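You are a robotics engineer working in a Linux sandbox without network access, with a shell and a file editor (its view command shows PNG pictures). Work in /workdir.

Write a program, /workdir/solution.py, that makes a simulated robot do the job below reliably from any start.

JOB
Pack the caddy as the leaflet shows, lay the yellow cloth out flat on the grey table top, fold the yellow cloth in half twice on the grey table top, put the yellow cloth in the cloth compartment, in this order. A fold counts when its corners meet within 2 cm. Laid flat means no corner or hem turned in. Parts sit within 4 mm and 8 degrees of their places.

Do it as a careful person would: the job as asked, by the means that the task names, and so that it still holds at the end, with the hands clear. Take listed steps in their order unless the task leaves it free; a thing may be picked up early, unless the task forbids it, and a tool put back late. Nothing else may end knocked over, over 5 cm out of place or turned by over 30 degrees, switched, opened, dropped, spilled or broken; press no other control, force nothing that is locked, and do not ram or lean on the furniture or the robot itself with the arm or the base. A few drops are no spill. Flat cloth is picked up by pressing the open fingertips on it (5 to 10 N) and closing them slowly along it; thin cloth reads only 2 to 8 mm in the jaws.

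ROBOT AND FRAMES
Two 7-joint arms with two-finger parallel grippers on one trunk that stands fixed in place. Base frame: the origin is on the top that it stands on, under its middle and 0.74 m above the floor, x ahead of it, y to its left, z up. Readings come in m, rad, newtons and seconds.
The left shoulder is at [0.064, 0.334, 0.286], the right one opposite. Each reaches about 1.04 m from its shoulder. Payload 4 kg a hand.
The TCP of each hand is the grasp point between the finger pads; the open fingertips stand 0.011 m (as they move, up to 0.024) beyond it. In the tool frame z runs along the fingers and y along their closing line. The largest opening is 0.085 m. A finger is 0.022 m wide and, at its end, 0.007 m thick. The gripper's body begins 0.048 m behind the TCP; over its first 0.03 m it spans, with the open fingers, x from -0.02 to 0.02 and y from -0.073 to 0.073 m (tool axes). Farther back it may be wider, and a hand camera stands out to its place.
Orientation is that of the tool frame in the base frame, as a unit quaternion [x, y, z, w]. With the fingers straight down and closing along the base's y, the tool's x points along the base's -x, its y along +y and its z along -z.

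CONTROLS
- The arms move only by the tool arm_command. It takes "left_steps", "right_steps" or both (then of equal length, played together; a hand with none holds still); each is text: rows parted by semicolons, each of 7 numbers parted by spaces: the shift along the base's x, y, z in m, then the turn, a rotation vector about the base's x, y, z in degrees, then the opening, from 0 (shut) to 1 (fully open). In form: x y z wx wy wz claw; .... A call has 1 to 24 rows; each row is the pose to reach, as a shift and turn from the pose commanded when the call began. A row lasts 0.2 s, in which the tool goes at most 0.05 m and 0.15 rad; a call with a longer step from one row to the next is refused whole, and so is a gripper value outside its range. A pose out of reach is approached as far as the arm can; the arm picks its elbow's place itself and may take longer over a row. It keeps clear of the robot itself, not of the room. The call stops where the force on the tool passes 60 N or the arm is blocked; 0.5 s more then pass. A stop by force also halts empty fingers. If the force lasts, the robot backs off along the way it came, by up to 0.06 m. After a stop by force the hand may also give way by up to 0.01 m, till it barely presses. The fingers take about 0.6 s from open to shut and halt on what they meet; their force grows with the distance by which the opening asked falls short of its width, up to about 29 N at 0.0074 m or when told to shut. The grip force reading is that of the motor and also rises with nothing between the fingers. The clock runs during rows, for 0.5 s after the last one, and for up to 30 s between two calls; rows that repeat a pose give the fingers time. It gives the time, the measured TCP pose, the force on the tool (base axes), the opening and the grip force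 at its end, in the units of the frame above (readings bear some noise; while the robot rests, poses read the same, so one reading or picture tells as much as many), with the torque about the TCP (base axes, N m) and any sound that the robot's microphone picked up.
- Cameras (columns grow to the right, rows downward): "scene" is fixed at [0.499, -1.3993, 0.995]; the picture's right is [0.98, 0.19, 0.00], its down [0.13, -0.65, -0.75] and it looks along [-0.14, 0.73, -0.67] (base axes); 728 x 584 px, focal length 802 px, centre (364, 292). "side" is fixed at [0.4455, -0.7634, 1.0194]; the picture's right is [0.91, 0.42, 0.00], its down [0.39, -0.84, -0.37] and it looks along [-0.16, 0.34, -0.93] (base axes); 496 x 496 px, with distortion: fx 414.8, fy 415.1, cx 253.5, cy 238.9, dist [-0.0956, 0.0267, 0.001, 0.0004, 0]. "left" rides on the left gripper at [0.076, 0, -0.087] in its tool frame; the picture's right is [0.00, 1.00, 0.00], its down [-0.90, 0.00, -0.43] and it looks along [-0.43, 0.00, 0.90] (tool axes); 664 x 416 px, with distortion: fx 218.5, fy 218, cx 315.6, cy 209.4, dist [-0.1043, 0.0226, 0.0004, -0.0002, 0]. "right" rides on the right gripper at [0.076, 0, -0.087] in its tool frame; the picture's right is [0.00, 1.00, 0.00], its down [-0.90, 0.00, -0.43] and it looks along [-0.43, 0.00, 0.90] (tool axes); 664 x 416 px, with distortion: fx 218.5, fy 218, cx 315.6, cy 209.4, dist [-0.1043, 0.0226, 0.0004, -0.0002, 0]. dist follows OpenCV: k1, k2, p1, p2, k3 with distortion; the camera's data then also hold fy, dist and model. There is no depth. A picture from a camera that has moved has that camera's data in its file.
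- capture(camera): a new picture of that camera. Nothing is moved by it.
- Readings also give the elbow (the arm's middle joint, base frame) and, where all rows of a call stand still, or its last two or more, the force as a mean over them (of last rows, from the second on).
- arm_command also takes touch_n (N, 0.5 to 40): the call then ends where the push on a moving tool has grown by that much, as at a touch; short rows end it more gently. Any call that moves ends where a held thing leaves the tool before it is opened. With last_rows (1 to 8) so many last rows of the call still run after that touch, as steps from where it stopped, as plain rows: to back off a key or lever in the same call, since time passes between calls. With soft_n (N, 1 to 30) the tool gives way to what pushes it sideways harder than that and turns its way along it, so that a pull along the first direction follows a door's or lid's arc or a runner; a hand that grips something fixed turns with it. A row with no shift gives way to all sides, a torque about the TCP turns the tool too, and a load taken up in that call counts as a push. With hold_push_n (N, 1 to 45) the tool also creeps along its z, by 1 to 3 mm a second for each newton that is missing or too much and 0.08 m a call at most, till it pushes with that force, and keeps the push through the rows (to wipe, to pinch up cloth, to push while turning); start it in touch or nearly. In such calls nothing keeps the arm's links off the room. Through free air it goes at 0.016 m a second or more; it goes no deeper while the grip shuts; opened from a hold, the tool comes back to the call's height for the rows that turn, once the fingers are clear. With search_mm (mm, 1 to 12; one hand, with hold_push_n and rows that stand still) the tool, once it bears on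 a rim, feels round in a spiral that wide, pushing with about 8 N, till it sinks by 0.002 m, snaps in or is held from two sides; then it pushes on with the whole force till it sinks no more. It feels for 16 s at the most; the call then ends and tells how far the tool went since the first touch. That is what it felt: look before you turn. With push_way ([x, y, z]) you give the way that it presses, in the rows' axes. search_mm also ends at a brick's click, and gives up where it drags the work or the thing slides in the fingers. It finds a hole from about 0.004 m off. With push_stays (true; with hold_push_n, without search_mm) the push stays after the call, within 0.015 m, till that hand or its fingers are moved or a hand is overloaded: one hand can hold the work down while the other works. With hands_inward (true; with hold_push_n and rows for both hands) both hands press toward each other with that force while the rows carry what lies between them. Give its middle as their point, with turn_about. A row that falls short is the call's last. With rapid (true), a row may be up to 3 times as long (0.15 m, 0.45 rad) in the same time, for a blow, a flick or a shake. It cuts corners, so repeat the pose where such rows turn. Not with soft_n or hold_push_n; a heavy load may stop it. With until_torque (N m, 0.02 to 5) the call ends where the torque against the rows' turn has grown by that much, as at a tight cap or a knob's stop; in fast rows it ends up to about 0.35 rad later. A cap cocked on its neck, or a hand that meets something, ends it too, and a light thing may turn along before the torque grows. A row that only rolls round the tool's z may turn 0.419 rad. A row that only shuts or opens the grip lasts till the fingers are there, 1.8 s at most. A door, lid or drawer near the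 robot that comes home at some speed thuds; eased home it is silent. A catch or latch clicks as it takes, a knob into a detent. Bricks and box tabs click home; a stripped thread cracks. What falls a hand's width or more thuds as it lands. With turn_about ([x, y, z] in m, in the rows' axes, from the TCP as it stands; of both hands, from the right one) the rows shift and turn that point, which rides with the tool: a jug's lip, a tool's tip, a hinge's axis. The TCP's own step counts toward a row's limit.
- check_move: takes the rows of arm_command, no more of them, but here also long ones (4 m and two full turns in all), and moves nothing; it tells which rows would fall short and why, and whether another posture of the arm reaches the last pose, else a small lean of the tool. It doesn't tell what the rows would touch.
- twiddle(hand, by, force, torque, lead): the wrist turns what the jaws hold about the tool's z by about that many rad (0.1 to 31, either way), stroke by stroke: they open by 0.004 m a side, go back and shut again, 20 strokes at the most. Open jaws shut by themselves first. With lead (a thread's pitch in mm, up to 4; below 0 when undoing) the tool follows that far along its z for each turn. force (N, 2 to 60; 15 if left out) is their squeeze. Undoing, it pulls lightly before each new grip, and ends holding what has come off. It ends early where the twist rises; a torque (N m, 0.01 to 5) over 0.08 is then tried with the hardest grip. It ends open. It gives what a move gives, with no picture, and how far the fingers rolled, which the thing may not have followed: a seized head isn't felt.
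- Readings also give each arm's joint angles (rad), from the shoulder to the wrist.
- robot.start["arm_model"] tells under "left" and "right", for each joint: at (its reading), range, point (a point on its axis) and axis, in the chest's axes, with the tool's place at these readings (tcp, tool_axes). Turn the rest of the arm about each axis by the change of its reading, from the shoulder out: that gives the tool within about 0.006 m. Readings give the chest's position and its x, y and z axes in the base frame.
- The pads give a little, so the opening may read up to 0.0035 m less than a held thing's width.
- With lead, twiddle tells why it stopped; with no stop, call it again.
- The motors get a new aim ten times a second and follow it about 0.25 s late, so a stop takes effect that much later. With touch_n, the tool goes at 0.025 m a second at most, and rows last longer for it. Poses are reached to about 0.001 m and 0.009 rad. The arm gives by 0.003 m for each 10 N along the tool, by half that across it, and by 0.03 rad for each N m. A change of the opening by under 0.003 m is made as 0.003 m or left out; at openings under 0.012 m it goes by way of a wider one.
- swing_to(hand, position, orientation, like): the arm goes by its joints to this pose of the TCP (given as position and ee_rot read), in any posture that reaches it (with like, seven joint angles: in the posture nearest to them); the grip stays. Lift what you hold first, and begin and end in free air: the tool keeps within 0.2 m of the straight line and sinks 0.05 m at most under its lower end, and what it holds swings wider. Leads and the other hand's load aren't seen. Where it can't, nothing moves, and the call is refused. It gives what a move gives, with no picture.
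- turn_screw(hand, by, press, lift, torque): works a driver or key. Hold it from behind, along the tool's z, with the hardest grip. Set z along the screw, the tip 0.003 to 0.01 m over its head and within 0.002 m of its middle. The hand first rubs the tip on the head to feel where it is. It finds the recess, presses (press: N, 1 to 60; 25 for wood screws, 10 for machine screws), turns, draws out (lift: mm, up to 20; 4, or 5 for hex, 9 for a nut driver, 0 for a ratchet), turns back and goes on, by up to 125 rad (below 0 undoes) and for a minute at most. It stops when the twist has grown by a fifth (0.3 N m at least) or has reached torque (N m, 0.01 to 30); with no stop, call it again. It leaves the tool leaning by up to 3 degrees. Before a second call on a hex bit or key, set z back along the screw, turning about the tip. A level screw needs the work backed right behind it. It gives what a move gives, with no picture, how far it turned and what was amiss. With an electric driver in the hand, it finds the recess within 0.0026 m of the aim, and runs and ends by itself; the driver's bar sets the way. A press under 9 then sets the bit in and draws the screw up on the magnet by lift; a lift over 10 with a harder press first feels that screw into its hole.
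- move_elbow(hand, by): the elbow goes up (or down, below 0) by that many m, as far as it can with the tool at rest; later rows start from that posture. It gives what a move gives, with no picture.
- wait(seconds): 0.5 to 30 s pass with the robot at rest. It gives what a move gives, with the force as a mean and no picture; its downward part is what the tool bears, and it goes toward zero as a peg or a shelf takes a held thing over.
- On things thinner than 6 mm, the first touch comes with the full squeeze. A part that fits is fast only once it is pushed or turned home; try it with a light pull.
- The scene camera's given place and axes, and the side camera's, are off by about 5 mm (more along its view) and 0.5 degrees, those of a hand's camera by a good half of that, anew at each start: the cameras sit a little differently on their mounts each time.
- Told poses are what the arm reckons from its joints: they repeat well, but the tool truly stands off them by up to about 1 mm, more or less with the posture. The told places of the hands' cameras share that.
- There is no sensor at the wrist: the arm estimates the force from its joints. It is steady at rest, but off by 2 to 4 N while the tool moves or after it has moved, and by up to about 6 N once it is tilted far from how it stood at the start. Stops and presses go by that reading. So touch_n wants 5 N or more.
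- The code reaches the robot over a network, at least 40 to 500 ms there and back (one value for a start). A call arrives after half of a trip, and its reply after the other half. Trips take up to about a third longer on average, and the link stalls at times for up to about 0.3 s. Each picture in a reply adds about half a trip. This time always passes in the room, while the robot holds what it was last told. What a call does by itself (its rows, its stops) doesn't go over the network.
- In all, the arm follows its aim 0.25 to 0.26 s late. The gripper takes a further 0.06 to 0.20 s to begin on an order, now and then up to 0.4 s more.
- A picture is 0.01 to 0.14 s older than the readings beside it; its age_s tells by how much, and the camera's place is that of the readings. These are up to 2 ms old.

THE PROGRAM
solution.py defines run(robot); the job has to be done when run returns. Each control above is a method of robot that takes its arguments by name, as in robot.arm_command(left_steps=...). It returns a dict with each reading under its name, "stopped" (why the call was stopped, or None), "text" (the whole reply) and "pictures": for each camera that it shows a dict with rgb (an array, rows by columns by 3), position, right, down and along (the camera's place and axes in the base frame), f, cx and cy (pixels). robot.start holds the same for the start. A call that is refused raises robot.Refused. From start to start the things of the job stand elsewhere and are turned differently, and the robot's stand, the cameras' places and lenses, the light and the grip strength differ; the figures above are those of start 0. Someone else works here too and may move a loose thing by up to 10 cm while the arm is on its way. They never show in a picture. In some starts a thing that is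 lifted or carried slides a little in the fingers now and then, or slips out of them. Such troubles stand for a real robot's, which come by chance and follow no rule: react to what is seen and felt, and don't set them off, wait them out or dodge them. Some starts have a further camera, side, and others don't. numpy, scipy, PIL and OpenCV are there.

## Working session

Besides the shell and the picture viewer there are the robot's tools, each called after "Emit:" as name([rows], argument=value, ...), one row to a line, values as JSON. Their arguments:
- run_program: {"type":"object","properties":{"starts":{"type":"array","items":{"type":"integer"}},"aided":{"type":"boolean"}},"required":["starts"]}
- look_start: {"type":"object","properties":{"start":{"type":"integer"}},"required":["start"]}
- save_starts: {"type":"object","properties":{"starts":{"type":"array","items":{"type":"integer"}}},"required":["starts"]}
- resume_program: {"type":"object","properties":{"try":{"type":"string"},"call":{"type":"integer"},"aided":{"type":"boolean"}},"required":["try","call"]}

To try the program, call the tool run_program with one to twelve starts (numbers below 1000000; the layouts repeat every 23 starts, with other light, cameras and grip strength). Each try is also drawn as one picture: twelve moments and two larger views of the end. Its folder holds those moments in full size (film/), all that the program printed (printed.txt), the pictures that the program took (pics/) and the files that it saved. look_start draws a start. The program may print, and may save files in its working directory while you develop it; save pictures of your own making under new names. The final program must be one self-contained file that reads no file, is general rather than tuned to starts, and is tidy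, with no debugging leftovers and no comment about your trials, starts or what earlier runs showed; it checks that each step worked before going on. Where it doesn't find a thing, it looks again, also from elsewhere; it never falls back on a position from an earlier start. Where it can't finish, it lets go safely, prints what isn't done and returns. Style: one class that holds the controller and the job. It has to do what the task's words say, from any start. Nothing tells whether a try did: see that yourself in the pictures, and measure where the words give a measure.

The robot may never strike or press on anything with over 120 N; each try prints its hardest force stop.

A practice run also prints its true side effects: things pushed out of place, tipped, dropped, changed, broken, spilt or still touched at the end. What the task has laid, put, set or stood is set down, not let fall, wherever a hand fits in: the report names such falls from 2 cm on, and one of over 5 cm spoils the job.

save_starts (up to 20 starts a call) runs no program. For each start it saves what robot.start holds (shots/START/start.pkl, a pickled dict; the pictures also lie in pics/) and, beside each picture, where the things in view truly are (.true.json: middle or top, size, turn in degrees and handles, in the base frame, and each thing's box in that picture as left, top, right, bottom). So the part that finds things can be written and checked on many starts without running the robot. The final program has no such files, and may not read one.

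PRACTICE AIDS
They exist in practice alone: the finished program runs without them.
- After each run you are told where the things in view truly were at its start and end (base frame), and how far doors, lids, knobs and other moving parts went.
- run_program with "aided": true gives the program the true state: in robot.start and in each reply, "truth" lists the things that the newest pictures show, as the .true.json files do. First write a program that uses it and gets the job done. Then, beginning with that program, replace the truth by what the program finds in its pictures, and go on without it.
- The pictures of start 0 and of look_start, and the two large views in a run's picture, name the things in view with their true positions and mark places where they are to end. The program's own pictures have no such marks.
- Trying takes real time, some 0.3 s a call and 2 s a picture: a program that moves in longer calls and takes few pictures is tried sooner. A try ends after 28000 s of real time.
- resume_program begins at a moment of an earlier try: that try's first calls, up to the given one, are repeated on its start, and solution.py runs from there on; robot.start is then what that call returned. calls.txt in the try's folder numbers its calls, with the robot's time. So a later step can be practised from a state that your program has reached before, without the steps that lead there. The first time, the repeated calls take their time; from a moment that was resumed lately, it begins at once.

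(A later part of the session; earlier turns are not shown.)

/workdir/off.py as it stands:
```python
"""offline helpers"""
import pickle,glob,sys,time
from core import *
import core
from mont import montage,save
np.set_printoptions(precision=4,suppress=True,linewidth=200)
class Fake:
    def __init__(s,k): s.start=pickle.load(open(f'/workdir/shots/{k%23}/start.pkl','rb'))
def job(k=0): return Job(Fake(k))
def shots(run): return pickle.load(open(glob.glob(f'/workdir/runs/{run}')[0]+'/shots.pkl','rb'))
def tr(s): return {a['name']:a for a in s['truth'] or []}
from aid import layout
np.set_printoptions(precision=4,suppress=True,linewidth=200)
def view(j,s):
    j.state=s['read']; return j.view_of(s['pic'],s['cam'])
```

Emit:
run_program(starts=[12,13,14,15,16,17,18,19,20,21,22,25], aided=true)

```text
start 12: the program ran to its end; ended at 184 s after 131 calls; force stops 0; side effects: none; picture: runs/025_start12/film.png
truly, at the start (base frame, m): optics caddy middle [0.52, -0.439, 0.014], turned -47.0 degrees; air blower middle [0.649, -0.655, 0.049], turned -101.0 degrees; lens cleaner bottle middle [0.267, -0.437, 0.044], turned 1.0 degrees; swab tube middle [0.18, -0.441, 0.04], turned -17.0 degrees; lens brush middle [0.328, -0.527, 0.037], turned -32.0 degrees; magnifying loupe middle [0.197, -0.368, 0.022], turned 10.0 degrees; blue cover glass pot middle [0.237, -0.503, 0.018], turned 150.0 degrees; orange cover glass pot middle [0.448, -0.645, 0.018], turned 112.0 degrees; yellow cloth middle [0.196, -0.173, 0.018], its own corners [[0.107, -0.186, 0.001], [0.173, -0.155, 0.001], [0.326, -0.14, 0.001], [0.212, -0.205, 0.007]], 20% lying open; grey table top top [0.354, -0.212, 0.0], turned -45.0 degrees; cloth compartment top [0.478, -0.394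, 0.006], turned -47.0 degrees; leaflet middle [0.58, -0.13, 0.133], turned -45.0 degrees
truly, at the end (base frame, m): optics caddy middle [0.521, -0.439, 0.014], turned -48.0 degrees; air blower middle [0.647, -0.484, 0.055], turned -161.0 degrees; lens cleaner bottle middle [0.612, -0.436, 0.05], turned 21.0 degrees; swab tube middle [0.575, -0.471, 0.046], turned 63.0 degrees; lens brush middle [0.539, -0.502, 0.043], turned 52.0 degrees; magnifying loupe middle [0.51, -0.533, 0.028], turned 109.0 degrees; blue cover glass pot middle [0.6, -0.529, 0.024], turned 90.0 degrees; orange cover glass pot middle [0.555, -0.57, 0.024], turned 128.0 degrees; yellow cloth middle [0.196, -0.173, 0.018], its own corners [[0.107, -0.186, 0.001], [0.173, -0.155, 0.001], [0.326, -0.14, 0.001], [0.212, -0.205, 0.007]], 20% lying open; grey table top top [0.354, -0.212, 0.0], turned -45.0 degrees; cloth compartment top [0.48, -0.393, 0.006], turned -48.0 degrees; leaflet middle [0.58, -0.13, 0.133], turned -45.0 degrees
calib True e c z-0 ; cov z1 ; fyi z0 ; bru z19 [-0.8 -0.3  0.4]; tub z0 ; cle z0 ; low z0 ;

start 13: the program ran to its end; ended at 177 s after 132 calls; force stops 0; side effects: none; picture: runs/025_start13/film.png
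truly, at the start (base frame, m): optics caddy middle [0.505, -0.438, 0.014], turned -50.0 degrees; air blower middle [0.58, -0.691, 0.049], turned 110.0 degrees; lens cleaner bottle middle [0.262, -0.354, 0.044], turned 55.0 degrees; swab tube middle [0.517, -0.723, 0.04], turned -164.0 degrees; lens brush middle [0.392, -0.668, 0.037], turned -77.0 degrees; magnifying loupe middle [0.156, -0.416, 0.022], turned -71.0 degrees; blue cover glass pot middle [0.325, -0.488, 0.018], turned 129.0 degrees; orange cover glass pot middle [0.405, -0.595, 0.018], turned -96.0 degrees; yellow cloth middle [0.14, -0.243, 0.016], its own corners [[0.083, -0.2, 0.001], [0.145, -0.255, 0.002], [0.269, -0.294, 0.001], [0.124, -0.297, 0.001]], 21% lying open; grey table top top [0.354, -0.212, 0.0], turned -45.0 degrees; cloth compartment top [0.466, -0.391, 0.006], turned -50.0 degrees; leaflet middle [0.653, -0.217, 0.133], turned -47.0 degrees
truly, at the end (base frame, m): optics caddy middle [0.504, -0.438, 0.014], turned -50.0 degrees; air blower middle [0.627, -0.488, 0.055], turned 81.0 degrees; lens cleaner bottle middle [0.595, -0.439, 0.05], turned 41.0 degrees; swab tube middle [0.556, -0.472, 0.046], turned -144.0 degrees; lens brush middle [0.521, -0.502, 0.043], turned 4.0 degrees; magnifying loupe middle [0.489, -0.533, 0.028], turned -61.0 degrees; blue cover glass pot middle [0.58, -0.531, 0.024], turned 109.0 degrees; orange cover glass pot middle [0.533, -0.571, 0.024], turned -96.0 degrees; yellow cloth middle [0.14, -0.243, 0.016], its own corners [[0.083, -0.2, 0.001], [0.145, -0.255, 0.002], [0.269, -0.294, 0.001], [0.124, -0.297, 0.001]], 21% lying open; grey table top top [0.354, -0.212, 0.0], turned -45.0 degrees; cloth compartment top [0.463, -0.39, 0.006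], turned -50.0 degrees; leaflet middle [0.653, -0.217, 0.133], turned -47.0 degrees
calib True e c z-0 ; cov z0 ; fyi z-0 ; bru z-0 ; tub z-0 ; cle z18 [-3.2  1.7  0.1]; low z18 [-3.2  2.2  0.4];

start 14: the program ran to its end; ended at 178 s after 132 calls; force stops 0; side effects: none; picture: runs/025_start14/film.png
truly, at the start (base frame, m): optics caddy middle [0.485, -0.4, 0.014], turned -44.0 degrees; air blower middle [0.571, -0.626, 0.049], turned -153.0 degrees; lens cleaner bottle middle [0.343, -0.595, 0.044], turned -175.0 degrees; swab tube middle [0.519, -0.694, 0.04], turned 105.0 degrees; lens brush middle [0.416, -0.567, 0.037], turned -106.0 degrees; magnifying loupe middle [0.265, -0.398, 0.022], turned 43.0 degrees; blue cover glass pot middle [0.552, -0.766, 0.018], turned 135.0 degrees; orange cover glass pot middle [0.322, -0.508, 0.018], turned -165.0 degrees; yellow cloth middle [0.192, -0.175, 0.017], its own corners [[0.122, -0.129, 0.001], [0.193, -0.181, 0.001], [0.316, -0.208, 0.001], [0.193, -0.228, 0.001]], 21% lying open; grey table top top [0.354, -0.212, 0.0], turned -45.0 degrees; cloth compartment top [0.44, -0.357, 0.006], turned -44.0 degrees; leaflet middle [0.558, -0.142, 0.133], turned -40.0 degrees
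truly, at the end (base frame, m): optics caddy middle [0.484, -0.401, 0.014], turned -44.0 degrees; air blower middle [0.612, -0.438, 0.055], turned -145.0 degrees; lens cleaner bottle middle [0.574, -0.394, 0.05], turned -175.0 degrees; swab tube middle [0.539, -0.43, 0.046], turned 105.0 degrees; lens brush middle [0.508, -0.464, 0.043], turned -66.0 degrees; magnifying loupe middle [0.48, -0.496, 0.028], turned 163.0 degrees; blue cover glass pot middle [0.569, -0.486, 0.024], turned 85.0 degrees; orange cover glass pot middle [0.527, -0.531, 0.024], turned -166.0 degrees; yellow cloth middle [0.192, -0.175, 0.017], its own corners [[0.122, -0.129, 0.001], [0.193, -0.181, 0.001], [0.316, -0.208, 0.001], [0.193, -0.228, 0.001]], 21% lying open; grey table top top [0.354, -0.212, 0.0], turned -45.0 degrees; cloth compartment top [0.44, -0.358, 0.006], turned -44.0 degrees; leaflet middle [0.558, -0.142, 0.133], turned -40.0 degrees
calib True e c z3 ; cov z-0 ; fyi z18 [-0.4  0.4  0.2]; bru z0 ; tub z-0 ; cle z18 [-2.5 -2.1  0. ]; low z0 ;

start 15: the program ran to its end; ended at 239 s after 132 calls; force stops 0; side effects: none; picture: runs/025_start15/film.png
truly, at the start (base frame, m): optics caddy middle [0.517, -0.444, 0.014], turned -45.0 degrees; air blower middle [0.416, -0.566, 0.049], turned 168.0 degrees; lens cleaner bottle middle [0.306, -0.334, 0.044], turned 116.0 degrees; swab tube middle [0.61, -0.705, 0.04], turned -43.0 degrees; lens brush middle [0.169, -0.359, 0.037], turned -110.0 degrees; magnifying loupe middle [0.304, -0.582, 0.022], turned -10.0 degrees; blue cover glass pot middle [0.326, -0.469, 0.018], turned 83.0 degrees; orange cover glass pot middle [0.466, -0.688, 0.018], turned 113.0 degrees; yellow cloth middle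 [0.19, -0.188, 0.021], its own corners [[0.112, -0.167, 0.001], [0.188, -0.192, 0.001], [0.319, -0.215, 0.001], [0.167, -0.176, 0.052]], 18% lying open; grey table top top [0.354, -0.212, 0.0], turned -45.0 degrees; cloth compartment top [0.474, -0.4, 0.006], turned -45.0 degrees; leaflet middle [0.59, -0.16, 0.133], turned -52.0 degrees
truly, at the end (base frame, m): optics caddy middle [0.521, -0.442, 0.014], turned -47.0 degrees; air blower middle [0.647, -0.486, 0.055], turned -123.0 degrees; lens cleaner bottle middle [0.612, -0.44, 0.05], turned 157.0 degrees; swab tube middle [0.575, -0.475, 0.046], turned -25.0 degrees; lens brush middle [0.54, -0.507, 0.043], turned -42.0 degrees; magnifying loupe middle [0.51, -0.536, 0.028], turned 81.0 degrees; blue cover glass pot middle [0.601, -0.532, 0.024], turned 82.0 degrees; orange cover glass pot middle [0.555, -0.573, 0.024], turned 112.0 degrees; yellow cloth middle [0.19, -0.188, 0.021], its own corners [[0.112, -0.167, 0.001], [0.188, -0.192, 0.001], [0.319, -0.215, 0.001], [0.167, -0.176, 0.052]], 18% lying open; grey table top top [0.354, -0.212, 0.0], turned -45.0 degrees; cloth compartment top [0.479, -0.396, 0.006], turned -47.0 degrees; leaflet middle [0.59, -0.16, 0.133], turned -52.0 degrees
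calib True e c z17 [ 0.6  0.4 -0.7]; cov z0 ; fyi z18 [-3.1  3.3  0.1]; bru z0 ; tub z-0 ; cle z17 [-0.8 -0.5  0.1]; low z1 ;

start 16: the program ran to its end; ended at 186 s after 132 calls; force stops 0; side effects: none; picture: runs/025_start16/film.png
truly, at the start (base frame, m): optics caddy middle [0.473, -0.422, 0.014], turned -40.0 degrees; air blower middle [0.556, -0.707, 0.049], turned -114.0 degrees; lens cleaner bottle middle [0.323, -0.546, 0.044], turned -150.0 degrees; swab tube middle [0.326, -0.626, 0.04], turned -104.0 degrees; lens brush middle [0.303, -0.306, 0.037], turned -50.0 degrees; magnifying loupe middle [0.297, -0.483, 0.022], turned -22.0 degrees; blue cover glass pot middle [0.187, -0.437, 0.018], turned 162.0 degrees; orange cover glass pot middle [0.424, -0.64, 0.018], turned 62.0 degrees; yellow cloth middle [0.126, -0.145, 0.02], its own corners [[0.044, -0.106, 0.001], [0.129, -0.143, 0.001], [0.257, -0.172, 0.001], [0.095, -0.225, 0.001]], 23% lying open; grey table top top [0.354, -0.212, 0.0], turned -45.0 degrees; cloth compartment top [0.425, -0.382, 0.006], turned -40.0 degrees; leaflet middle [0.638, -0.209, 0.133], turned -44.0 degrees
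truly, at the end (base frame, m): optics caddy middle [0.474, -0.422, 0.014], turned -41.0 degrees; air blower middle [0.604, -0.452, 0.055], turned -175.0 degrees; lens cleaner bottle middle [0.563, -0.41, 0.05], turned -161.0 degrees; swab tube middle [0.531, -0.449, 0.046], turned -113.0 degrees; lens brush middle [0.5, -0.483, 0.043], turned 32.0 degrees; magnifying loupe middle [0.474, -0.518, 0.028], turned -142.0 degrees; blue cover glass pot middle [0.564, -0.502, 0.024], turned -89.0 degrees; orange cover glass pot middle [0.523, -0.548, 0.024], turned 61.0 degrees; yellow cloth middle [0.126, -0.145, 0.02], its own corners [[0.044, -0.106, 0.001], [0.129, -0.143, 0.001], [0.257, -0.172, 0.001], [0.095, -0.225, 0.001]], 23% lying open; grey table top top [0.354, -0.212, 0.0], turned -45.0 degrees; cloth compartment top [0.428, -0.381, 0.006], turned -41.0 degrees; leaflet middle [0.638, -0.209, 0.133], turned -44.0 degrees
calib True e c z0 ; cov z-1 ; fyi z-0 ; bru z17 [-0.1 -0.1 -1.8]; tub z-1 ; cle z18 [-2.  -2.5 -0.2]; low z1 ;

start 17: the program ran to its end; ended at 176 s after 133 calls; force stops 0; side effects: none; picture: runs/025_start17/film.png
truly, at the start (base frame, m): optics caddy middle [0.545, -0.496, 0.014], turned 137.0 degrees; air blower middle [0.521, -0.694, 0.049], turned 102.0 degrees; lens cleaner bottle middle [0.247, -0.345, 0.044], turned -49.0 degrees; swab tube middle [0.13, -0.422, 0.04], turned 17.0 degrees; lens brush middle [0.308, -0.537, 0.037], turned 128.0 degrees; magnifying loupe middle [0.375, -0.282, 0.022], turned 116.0 degrees; blue cover glass pot middle [0.258, -0.431, 0.018], turned -108.0 degrees; orange cover glass pot middle [0.432, -0.642, 0.018], turned -20.0 degrees; yellow cloth middle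 [0.131, -0.12, 0.021], its own corners [[0.035, -0.149, 0.001], [0.096, -0.113, 0.001], [0.261, -0.09, 0.001], [0.154, -0.15, 0.018]], 19% lying open; grey table top top [0.318, -0.177, 0.0], turned -45.0 degrees; cloth compartment top [0.59, -0.538, 0.006], turned 137.0 degrees; leaflet middle [0.585, -0.176, 0.133], turned -55.0 degrees
truly, at the end (base frame, m): optics caddy middle [0.541, -0.496, 0.014], turned 137.0 degrees; air blower middle [0.412, -0.462, 0.055], turned -147.0 degrees; lens cleaner bottle middle [0.45, -0.505, 0.05], turned -159.0 degrees; swab tube middle [0.485, -0.468, 0.046], turned -83.0 degrees; lens brush middle [0.516, -0.433, 0.043], turned -142.0 degrees; magnifying loupe middle [0.544, -0.401, 0.028], turned -161.0 degrees; blue cover glass pot middle [0.455, -0.413, 0.024], turned 161.0 degrees; orange cover glass pot middle [0.496, -0.367, 0.024], turned 11.0 degrees; yellow cloth middle [0.131, -0.12, 0.021], its own corners [[0.035, -0.149, 0.001], [0.096, -0.113, 0.001], [0.261, -0.09, 0.001], [0.154, -0.15, 0.018]], 19% lying open; grey table top top [0.318, -0.177, 0.0], turned -45.0 degrees; cloth compartment top [0.586, -0.538, 0.006], turned 137.0 degrees; leaflet middle [0.585, -0.176, 0.133], turned -55.0 degrees
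calib True e c z0 ; cov z18 [ 0.  -0.   0.2]; << lift magnifyin [-0.  0.  7.] 0 [0.101, 0.145] 0.0281 None >>
<< hover magnifyin [-0.  1.  7.] 0 [0.103, 0.147] 0.0275 None >>
<< rim magnifyin [-0.  0.  7.] 0 [0.025, 0.069] 0.0275 None >>
fyi z25 [-1.3  2.3  7.5]; bru z18 [-2.7  2.7 -0.1]; tub z0 ; cle z0 ; low z1 ;

start 18: the program ran to its end; ended at 194 s after 139 calls; force stops 0; side effects: none; picture: runs/025_start18/film.png
truly, at the start (base frame, m): optics caddy middle [0.475, -0.41, 0.014], turned -45.0 degrees; air blower middle [0.241, -0.459, 0.049], turned 56.0 degrees; lens cleaner bottle middle [0.324, -0.511, 0.044], turned -21.0 degrees; swab tube middle [0.64, -0.636, 0.04], turned 81.0 degrees; lens brush middle [0.479, -0.721, 0.037], turned 159.0 degrees; magnifying loupe middle [0.313, -0.595, 0.022], turned -94.0 degrees; blue cover glass pot middle [0.413, -0.57, 0.018], turned 85.0 degrees; orange cover glass pot middle [0.544, -0.747, 0.018], turned 138.0 degrees; yellow cloth middle [0.185, -0.227, 0.017], its own corners [[0.1, -0.208, 0.001], [0.162, -0.25, 0.001], [0.322, -0.246, 0.001], [0.185, -0.284, 0.001]], 21% lying open; grey table top top [0.354, -0.212, 0.0], turned -45.0 degrees; cloth compartment top [0.431, -0.366, 0.006], turned -45.0 degrees; leaflet middle [0.593, -0.142, 0.133], turned -49.0 degrees
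truly, at the end (base frame, m): optics caddy middle [0.474, -0.41, 0.014], turned -45.0 degrees; air blower middle [0.602, -0.45, 0.055], turned 66.0 degrees; lens cleaner bottle middle [0.564, -0.404, 0.05], turned 19.0 degrees; swab tube middle [0.529, -0.44, 0.046], turned 82.0 degrees; lens brush middle [0.495, -0.473, 0.043], turned -111.0 degrees; magnifying loupe middle [0.468, -0.504, 0.028], turned -17.0 degrees; blue cover glass pot middle [0.557, -0.497, 0.024], turned 95.0 degrees; orange cover glass pot middle [0.513, -0.54, 0.024], turned 148.0 degrees; yellow cloth middle [0.185, -0.227, 0.017], its own corners [[0.1, -0.208, 0.001], [0.162, -0.25, 0.001], [0.322, -0.246, 0.001], [0.185, -0.284, 0.001]], 21% lying open; grey table top top [0.354, -0.212, 0.0], turned -45.0 degrees; cloth compartment top [0.431, -0.366, 0.006], turned -45.0 degrees; leaflet middle [0.593, -0.142, 0.133], turned -49.0 degrees
calib True e c z-0 ; cov z-0 ; moved magnifying loupe 0.071
moved magnifying loupe 0.028
fyi z0 ; bru z-1 ; tub z-0 ; cle z18 [-2.4 -2.4 -0. ]; low z0 ;

start 19: the program ran to its end; ended at 194 s after 130 calls; force stops 0; side effects: none; picture: runs/025_start19/film.png
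truly, at the start (base frame, m): optics caddy middle [0.508, -0.435, 0.014], turned 135.0 degrees; air blower middle [0.619, -0.712, 0.049], turned -50.0 degrees; lens cleaner bottle middle [0.326, -0.475, 0.044], turned 166.0 degrees; swab tube middle [0.395, -0.641, 0.04], turned -159.0 degrees; lens brush middle [0.51, -0.76, 0.037], turned -161.0 degrees; magnifying loupe middle [0.241, -0.362, 0.022], turned -89.0 degrees; blue cover glass pot middle [0.358, -0.543, 0.018], turned 175.0 degrees; orange cover glass pot middle [0.224, -0.466, 0.018], turned 56.0 degrees; yellow cloth middle [0.108, -0.178, 0.018], its own corners [[0.027, -0.143, 0.001], [0.1, -0.183, 0.001], [0.237, -0.195, 0.001], [0.096, -0.242, 0.001]], 22% lying open; grey table top top [0.354, -0.212, 0.0], turned -45.0 degrees; cloth compartment top [0.552, -0.478, 0.006], turned 135.0 degrees; leaflet middle [0.623, -0.173, 0.133], turned -40.0 degrees
truly, at the end (base frame, m): optics caddy middle [0.508, -0.435, 0.014], turned 135.0 degrees; air blower middle [0.38, -0.396, 0.055], turned -110.0 degrees; lens cleaner bottle middle [0.418, -0.44, 0.05], turned 166.0 degrees; swab tube middle [0.454, -0.405, 0.046], turned -160.0 degrees; lens brush middle [0.487, -0.371, 0.043], turned -81.0 degrees; magnifying loupe middle [0.515, -0.341, 0.028], turned -119.0 degrees; blue cover glass pot middle [0.423, -0.349, 0.024], turned 95.0 degrees; orange cover glass pot middle [0.467, -0.305, 0.024], turned 56.0 degrees; yellow cloth middle [0.108, -0.178, 0.018], its own corners [[0.027, -0.143, 0.001], [0.1, -0.183, 0.001], [0.237, -0.195, 0.001], [0.096, -0.242, 0.001]], 22% lying open; grey table top top [0.354, -0.212, 0.0], turned -45.0 degrees; cloth compartment top [0.552, -0.478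, 0.006], turned 135.0 degrees; leaflet middle [0.623, -0.173, 0.133], turned -40.0 degrees
calib True e c z0 ; cov z-0 ; fyi z0 ; bru z-0 ; tub z0 ; cle z0 ; low z0 ;

start 20: the program ran to its end; ended at 217 s after 131 calls; force stops 0; side effects: none; picture: runs/025_start20/film.png
truly, at the start (base frame, m): optics caddy middle [0.524, -0.461, 0.014], turned -42.0 degrees; air blower middle [0.427, -0.61, 0.049], turned -36.0 degrees; lens cleaner bottle middle [0.203, -0.363, 0.044], turned 55.0 degrees; swab tube middle [0.489, -0.645, 0.04], turned -47.0 degrees; lens brush middle [0.382, -0.686, 0.037], turned -134.0 degrees; magnifying loupe middle [0.275, -0.532, 0.022], turned -59.0 degrees; blue cover glass pot middle [0.342, -0.326, 0.018], turned -162.0 degrees; orange cover glass pot middle [0.517, -0.712, 0.018], turned -148.0 degrees; yellow cloth middle [0.136, -0.133, 0.015], its own corners [[0.052, -0.116, 0.001], [0.128, -0.157, 0.001], [0.271, -0.132, 0.001], [0.133, -0.204, 0.001]], 24% lying open; grey table top top [0.354, -0.212, 0.0], turned -45.0 degrees; cloth compartment top [0.478, -0.419, 0.006], turned -42.0 degrees; leaflet middle [0.659, -0.206, 0.133], turned -45.0 degrees
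truly, at the end (base frame, m): optics caddy middle [0.524, -0.461, 0.014], turned -42.0 degrees; air blower middle [0.653, -0.494, 0.055], turned -72.0 degrees; lens cleaner bottle middle [0.615, -0.451, 0.05], turned 96.0 degrees; swab tube middle [0.58, -0.489, 0.046], turned 45.0 degrees; lens brush middle [0.548, -0.524, 0.043], turned -175.0 degrees; magnifying loupe middle [0.521, -0.557, 0.028], turned 37.0 degrees; blue cover glass pot middle [0.611, -0.544, 0.024], turned 138.0 degrees; orange cover glass pot middle [0.569, -0.589, 0.024], turned -158.0 degrees; yellow cloth middle [0.136, -0.133, 0.015], its own corners [[0.052, -0.116, 0.001], [0.128, -0.157, 0.001], [0.271, -0.132, 0.001], [0.133, -0.204, 0.001]], 24% lying open; grey table top top [0.354, -0.212, 0.0], turned -45.0 degrees; cloth compartment top [0.478, -0.419, 0.006], turned -42.0 degrees; leaflet middle [0.659, -0.206, 0.133], turned -45.0 degrees
calib True e c z0 ; cov z0 ; fyi z20 [-1.7  0.3  1.5]; bru z-0 ; tub z-1 ; cle z-0 ; low z1 ;

start 21: the program ran to its end; ended at 182 s after 133 calls; force stops 0; side effects: none; picture: runs/025_start21/film.png
truly, at the start (base frame, m): optics caddy middle [0.461, -0.388, 0.014], turned -41.0 degrees; air blower middle [0.326, -0.512, 0.049], turned 56.0 degrees; lens cleaner bottle middle [0.365, -0.588, 0.044], turned -81.0 degrees; swab tube middle [0.429, -0.685, 0.04], turned -166.0 degrees; lens brush middle [0.544, -0.581, 0.037], turned 54.0 degrees; magnifying loupe middle [0.123, -0.389, 0.022], turned -26.0 degrees; blue cover glass pot middle [0.262, -0.472, 0.018], turned -24.0 degrees; orange cover glass pot middle [0.208, -0.372, 0.018], turned -21.0 degrees; yellow cloth middle [0.12, -0.198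, 0.017], its own corners [[0.031, -0.179, 0.001], [0.105, -0.221, 0.001], [0.258, -0.199, 0.001], [0.097, -0.261, 0.003]], 22% lying open; grey table top top [0.354, -0.212, 0.0], turned -45.0 degrees; cloth compartment top [0.414, -0.348, 0.006], turned -41.0 degrees; leaflet middle [0.667, -0.247, 0.133], turned -43.0 degrees
truly, at the end (base frame, m): optics caddy middle [0.459, -0.388, 0.014], turned -41.0 degrees; air blower middle [0.588, -0.419, 0.055], turned 122.0 degrees; lens cleaner bottle middle [0.549, -0.375, 0.05], turned -162.0 degrees; swab tube middle [0.516, -0.414, 0.046], turned -156.0 degrees; lens brush middle [0.485, -0.45, 0.043], turned -15.0 degrees; magnifying loupe middle [0.459, -0.482, 0.028], turned 143.0 degrees; blue cover glass pot middle [0.547, -0.467, 0.024], turned -95.0 degrees; orange cover glass pot middle [0.508, -0.514, 0.024], turned 79.0 degrees; yellow cloth middle [0.12, -0.198, 0.017], its own corners [[0.031, -0.179, 0.001], [0.105, -0.221, 0.001], [0.258, -0.199, 0.001], [0.097, -0.261, 0.003]], 22% lying open; grey table top top [0.354, -0.212, 0.0], turned -45.0 degrees; cloth compartment top [0.412, -0.347, 0.006], turned -41.0 degrees; leaflet middle [0.667, -0.247, 0.133], turned -43.0 degrees
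calib True e c z-0 ; cov z17 [-3.8  0.  -0.9]; fyi z18 [ 1.6 -0.4 -0.3]; bru z18 [-3.  -0.2  0.1]; tub z0 ; cle z-0 ; << hover air blowe [ 1. -1.  6.] 0 [0.104, 0.203] 0.0396 None >>
<< rim air blowe [0. 0. 7.] 0 [0.025, 0.124] 0.0396 None >>
low z6 ;

start 22: the program ran to its end; ended at 160 s after 124 calls; force stops 0; side effects: none; picture: runs/025_start22/film.png
truly, at the start (base frame, m): optics caddy middle [0.485, -0.423, 0.014], turned -50.0 degrees; air blower middle [0.462, -0.747, 0.049], turned -54.0 degrees; lens cleaner bottle middle [0.213, -0.484, 0.044], turned -137.0 degrees; swab tube middle [0.421, -0.59, 0.04], turned 118.0 degrees; lens brush middle [0.419, -0.663, 0.037], turned 25.0 degrees; magnifying loupe middle [0.377, -0.549, 0.022], turned 76.0 degrees; blue cover glass pot middle [0.279, -0.55, 0.018], turned 154.0 degrees; orange cover glass pot middle [0.588, -0.658, 0.018], turned 29.0 degrees; yellow cloth middle [0.165, -0.224, 0.019], its own corners [[0.093, -0.184, 0.001], [0.147, -0.245, 0.001], [0.288, -0.268, 0.001], [0.171, -0.265, 0.01]], 19% lying open; grey table top top [0.354, -0.212, 0.0], turned -45.0 degrees; cloth compartment top [0.445, -0.375, 0.006], turned -50.0 degrees; leaflet middle [0.565, -0.102, 0.133], turned -45.0 degrees
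truly, at the end (base frame, m): optics caddy middle [0.484, -0.422, 0.014], turned -50.0 degrees; air blower middle [0.607, -0.474, 0.055], turned 29.0 degrees; lens cleaner bottle middle [0.217, -0.483, 0.044], turned -132.0 degrees; swab tube middle [0.536, -0.458, 0.046], turned 129.0 degrees; lens brush middle [0.499, -0.487, 0.043], turned -15.0 degrees; magnifying loupe middle [0.469, -0.517, 0.028], turned 96.0 degrees; blue cover glass pot middle [0.559, -0.517, 0.024], turned -154.0 degrees; orange cover glass pot middle [0.513, -0.555, 0.024], turned 29.0 degrees; yellow cloth middle [0.165, -0.224, 0.019], its own corners [[0.093, -0.184, 0.001], [0.147, -0.245, 0.001], [0.288, -0.268, 0.001], [0.171, -0.265, 0.01]], 19% lying open; grey table top top [0.354, -0.212, 0.0], turned -45.0 degrees; cloth compartment top [0.444, -0.374, 0.006], turned -50.0 degrees; leaflet middle [0.565, -0.102, 0.133], turned -45.0 degrees
calib True << lift orange co [-3. -1. -1.] 0 [0.111, 0.147] 0.0412 None >>
e c z0 ; cov z-0 ; fyi z18 [-1.2  0.4  0.1]; bru z18 [-2.4  2.1  0.2]; << rim swab tube [-1. -1.  3.] 0 [0.03, 0.111] 0.0279 None >>
tub z2 ; << lift lens clea [21. -3. 94.] 0 [0.0, 0.088] 0.0 stopped in row 4 (right hand): the held thing left the tool; the commanded pose is now the measured one >>
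low z2 ;

start 25: the program ran to its end; ended at 194 s after 130 calls; force stops 0; side effects: none; picture: runs/025_start25/film.png
truly, at the start (base frame, m): optics caddy middle [0.52, -0.48, 0.014], turned -46.0 degrees; air blower middle [0.425, -0.676, 0.049], turned 179.0 degrees; lens cleaner bottle middle [0.289, -0.316, 0.044], turned 128.0 degrees; swab tube middle [0.555, -0.712, 0.04], turned -31.0 degrees; lens brush middle [0.444, -0.753, 0.037], turned -32.0 degrees; magnifying loupe middle [0.169, -0.417, 0.022], turned -127.0 degrees; blue cover glass pot middle [0.262, -0.418, 0.018], turned -128.0 degrees; orange cover glass pot middle [0.317, -0.618, 0.018], turned 142.0 degrees; yellow cloth middle [0.078, -0.177, 0.015], its own corners [[0.008, -0.116, 0.001], [0.103, -0.154, 0.011], [0.208, -0.211, 0.001], [0.091, -0.271, 0.001]], 23% lying open; grey table top top [0.354, -0.212, 0.0], turned -45.0 degrees; cloth compartment top [0.477, -0.435, 0.006], turned -46.0 degrees; leaflet middle [0.598, -0.152, 0.133], turned -47.0 degrees
truly, at the end (base frame, m): optics caddy middle [0.52, -0.479, 0.014], turned -46.0 degrees; air blower middle [0.647, -0.521, 0.055], turned -109.0 degrees; lens cleaner bottle middle [0.611, -0.475, 0.05], turned 118.0 degrees; swab tube middle [0.573, -0.51, 0.046], turned -42.0 degrees; lens brush middle [0.539, -0.544, 0.043], turned -111.0 degrees; magnifying loupe middle [0.511, -0.574, 0.028], turned -158.0 degrees; blue cover glass pot middle [0.602, -0.566, 0.024], turned -48.0 degrees; orange cover glass pot middle [0.385, -0.574, 0.018], turned 144.0 degrees; yellow cloth middle [0.078, -0.177, 0.015], its own corners [[0.008, -0.116, 0.001], [0.103, -0.154, 0.011], [0.208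, -0.211, 0.001], [0.091, -0.271, 0.001]], 23% lying open; grey table top top [0.354, -0.212, 0.0], turned -45.0 degrees; cloth compartment top [0.477, -0.434, 0.006], turned -46.0 degrees; leaflet middle [0.598, -0.152, 0.133], turned -47.0 degrees
calib True << lift orange co [-82.   4. 111.] 0 [0.0, 0.036] 0.0 None >>
<< hover orange co [ 94. 116. 112.] 0 [0.0, 0.036] 0.0 None >>
<< rim orange co [132. 115.  32.] 0 [0.0, 0.036] 0.0 None >>
e c z-5 ; cov z-1 ; fyi z0 ; bru z-1 ; tub z-1 ; cle z0 ; low z1 ;
```

```bash
cd /workdir && python3 - <<'E'
from off import *
for k,n in((25,'orange cover glass pot'),(18,'magnifying loupe'),(22,'lens cleaner bottle'),(22,'orange cover glass pot')):
    for s in shots(f'025_start{k}'):
        t=tr(s).get(n)
        if t and (n in s['tag'] or s['tag']=='caddy'): print(k,s['tag'][:9],round(s['read']['time'],1),s['read']['right_position'],t['centre'])
E
grep -A12 "## lens cleaner" runs/025_start22/log.txt | cut -c1-150 | tail -7; grep -h "gauge" runs/025_start1[3468]/log.txt | grep -E "bottle|blower" | cut -c1-60
```

```text
25 caddy 17.9 [0.6108, -0.5852, 0.1296] [0.317, -0.618, 0.018]
25 caddy 21.2 [0.5626, -0.5719, 0.2004] [0.317, -0.618, 0.018]
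25 caddy 24.8 [0.5555, -0.5139, 0.1299] [0.317, -0.618, 0.018]
25 caddy 28.5 [0.6195, -0.5145, 0.1302] [0.317, -0.618, 0.018]
25 pre orang 35.8 [0.3175, -0.6171, 0.0948] [0.317, -0.618, 0.018]
25 grip oran 39.4 [0.3162, -0.6176, 0.0458] [0.385, -0.574, 0.018]
25 lift oran 41.4 [0.3162, -0.6173, 0.1567] [0.385, -0.574, 0.018]
25 hover ora 44.5 [0.5253, -0.628, 0.1566] [0.385, -0.574, 0.018]
25 rim orang 47.6 [0.5568, -0.6079, 0.0774] [0.385, -0.574, 0.018]
25 done oran 53.9 [0.5563, -0.6097, 0.1463] [0.385, -0.574, 0.018]
18 caddy 17.8 [0.5667, -0.5185, 0.13] [0.313, -0.595, 0.022]
18 caddy 21.0 [0.5186, -0.5026, 0.2] [0.313, -0.595, 0.022]
18 caddy 24.6 [0.5126, -0.4441, 0.1302] [0.313, -0.595, 0.022]
18 caddy 28.1 [0.577, -0.4468, 0.1302] [0.313, -0.595, 0.022]
18 pre magni 76.1 [0.3117, -0.593, 0.1032] [0.37, -0.638, 0.022]
18 pre magni 79.8 [0.3687, -0.6371, 0.1046] [0.391, -0.654, 0.022]
18 pre magni 83.4 [0.3903, -0.6539, 0.1041] [0.391, -0.654, 0.022]
18 grip magn 87.0 [0.3915, -0.6542, 0.0565] [0.391, -0.655, 0.022]
18 lift magn 88.9 [0.3911, -0.653, 0.1644] [0.39, -0.654, 0.13]
18 hover mag 92.0 [0.4934, -0.5278, 0.1675] [0.493, -0.528, 0.133]
18 rim magni 94.3 [0.4671, -0.5032, 0.0871] [0.467, -0.504, 0.053]
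18 done magn 100.7 [0.4672, -0.5047, 0.1628] [0.468, -0.505, 0.028]
22 caddy 16.8 [0.5701, -0.5399, 0.1295] [0.213, -0.484, 0.044]
22 caddy 19.6 [0.521, -0.5242, 0.2009] [0.213, -0.484, 0.044]
22 caddy 22.7 [0.5143, -0.4671, 0.1287] [0.213, -0.484, 0.044]
22 caddy 26.1 [0.5798, -0.4672, 0.1301] [0.213, -0.484, 0.044]
22 pre lens  136.6 [0.214, -0.4884, 0.1271] [0.213, -0.484, 0.044]
22 grip lens 139.7 [0.2154, -0.4874, 0.0608] [0.214, -0.484, 0.044]
22 lift lens 141.0 [0.2145, -0.4869, 0.157] [0.217, -0.483, 0.044]
22 caddy 16.8 [0.5701, -0.5399, 0.1295] [0.588, -0.658, 0.018]
22 caddy 19.6 [0.521, -0.5242, 0.2009] [0.588, -0.658, 0.018]
22 caddy 22.7 [0.5143, -0.4671, 0.1287] [0.588, -0.658, 0.018]
22 caddy 26.1 [0.5798, -0.4672, 0.1301] [0.588, -0.658, 0.018]
22 pre orang 33.0 [0.5874, -0.6601, 0.0953] [0.588, -0.658, 0.018]
22 grip oran 36.0 [0.5879, -0.6587, 0.0455] [0.589, -0.658, 0.018]
22 lift oran 37.6 [0.5867, -0.6591, 0.1559] [0.589, -0.658, 0.129]
22 hover ora 39.7 [0.4916, -0.5829, 0.1564] [0.493, -0.582, 0.129]
22 rim orang 41.7 [0.5121, -0.5565, 0.0774] [0.514, -0.556, 0.049]
22 done oran 48.5 [0.5117, -0.5567, 0.1516] [0.514, -0.556, 0.024]
[105] t=140 rt=2 r n=1 p=[0.2154, -0.4874, 0.0608] F=[-1.3, 1.0, 2.1] w=0.0335 g=41.7 q=[-0.5, 0.5, 0.4, 2.4, -0.4, 0.6, 0.3] 
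[106] cap 37 right grip lens cleaner bottle ([[0.093, -0.184, 0.001], [0.147, -0.245, 0.001], [0.288, -0.268, 0.001], [0.171, -0.265, 0.01]], 0.19)
[107] t=141 rt=2 r n=4 p=[0.2145, -0.4869, 0.157] F=[1.7, -0.4, -1.5] w=0.0 g=34.0 q=[-0.4, 0.2, 0.6, 2.3, -0.2, 0.9, 0.0] stopped in row 4 (right han
[108] cap 38 right lift lens cleaner bottle ([[0.093, -0.184, 0.001], [0.147, -0.245, 0.001], [0.288, -0.268, 0.001], [0.171, -0.265, 0.01]], 0.19)
## air blower
[109] t=143 rt=2 r n=8 p=[0.4619, -0.7476, 0.1491] F=[0.2, 0.0, -0.1] w=0.0684 g=0.0 q=[-0.6, 0.8, 0.5, 1.2, -0.4, 1.2, 0.0] 
[110] t=144 rt=2 r n=1 p=[0.4618, -0.748, 0.1325] F=[0.8, 0.3, -0.1] w=0.0684 g=0.1 q=[-0.6, 0.8, 0.5, 1.3, -0.4, 1.1, 0.0] 
## gauge (array([ 0.801, -0.072]), 50) 0.02203508577456015 {
## gauge None 0.010384635415779584 {'name': 'air blower', 'c
## gauge (array([1.191, 0.709]), 19) 0.02811121365534229 {'n
## gauge None 0.009641448705424816 {'name': 'air blower', 'c
## gauge (array([0.845, 0.292]), 24) 0.03052486386002235 {'n
## gauge None 0.008053091553995355 {'name': 'air blower', 'c
## gauge (array([1.14 , 1.422]), 26) 0.028062007333693413 {'
## gauge (array([ 0.746, -0.875]), 16) 0.014139047764072904 
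```

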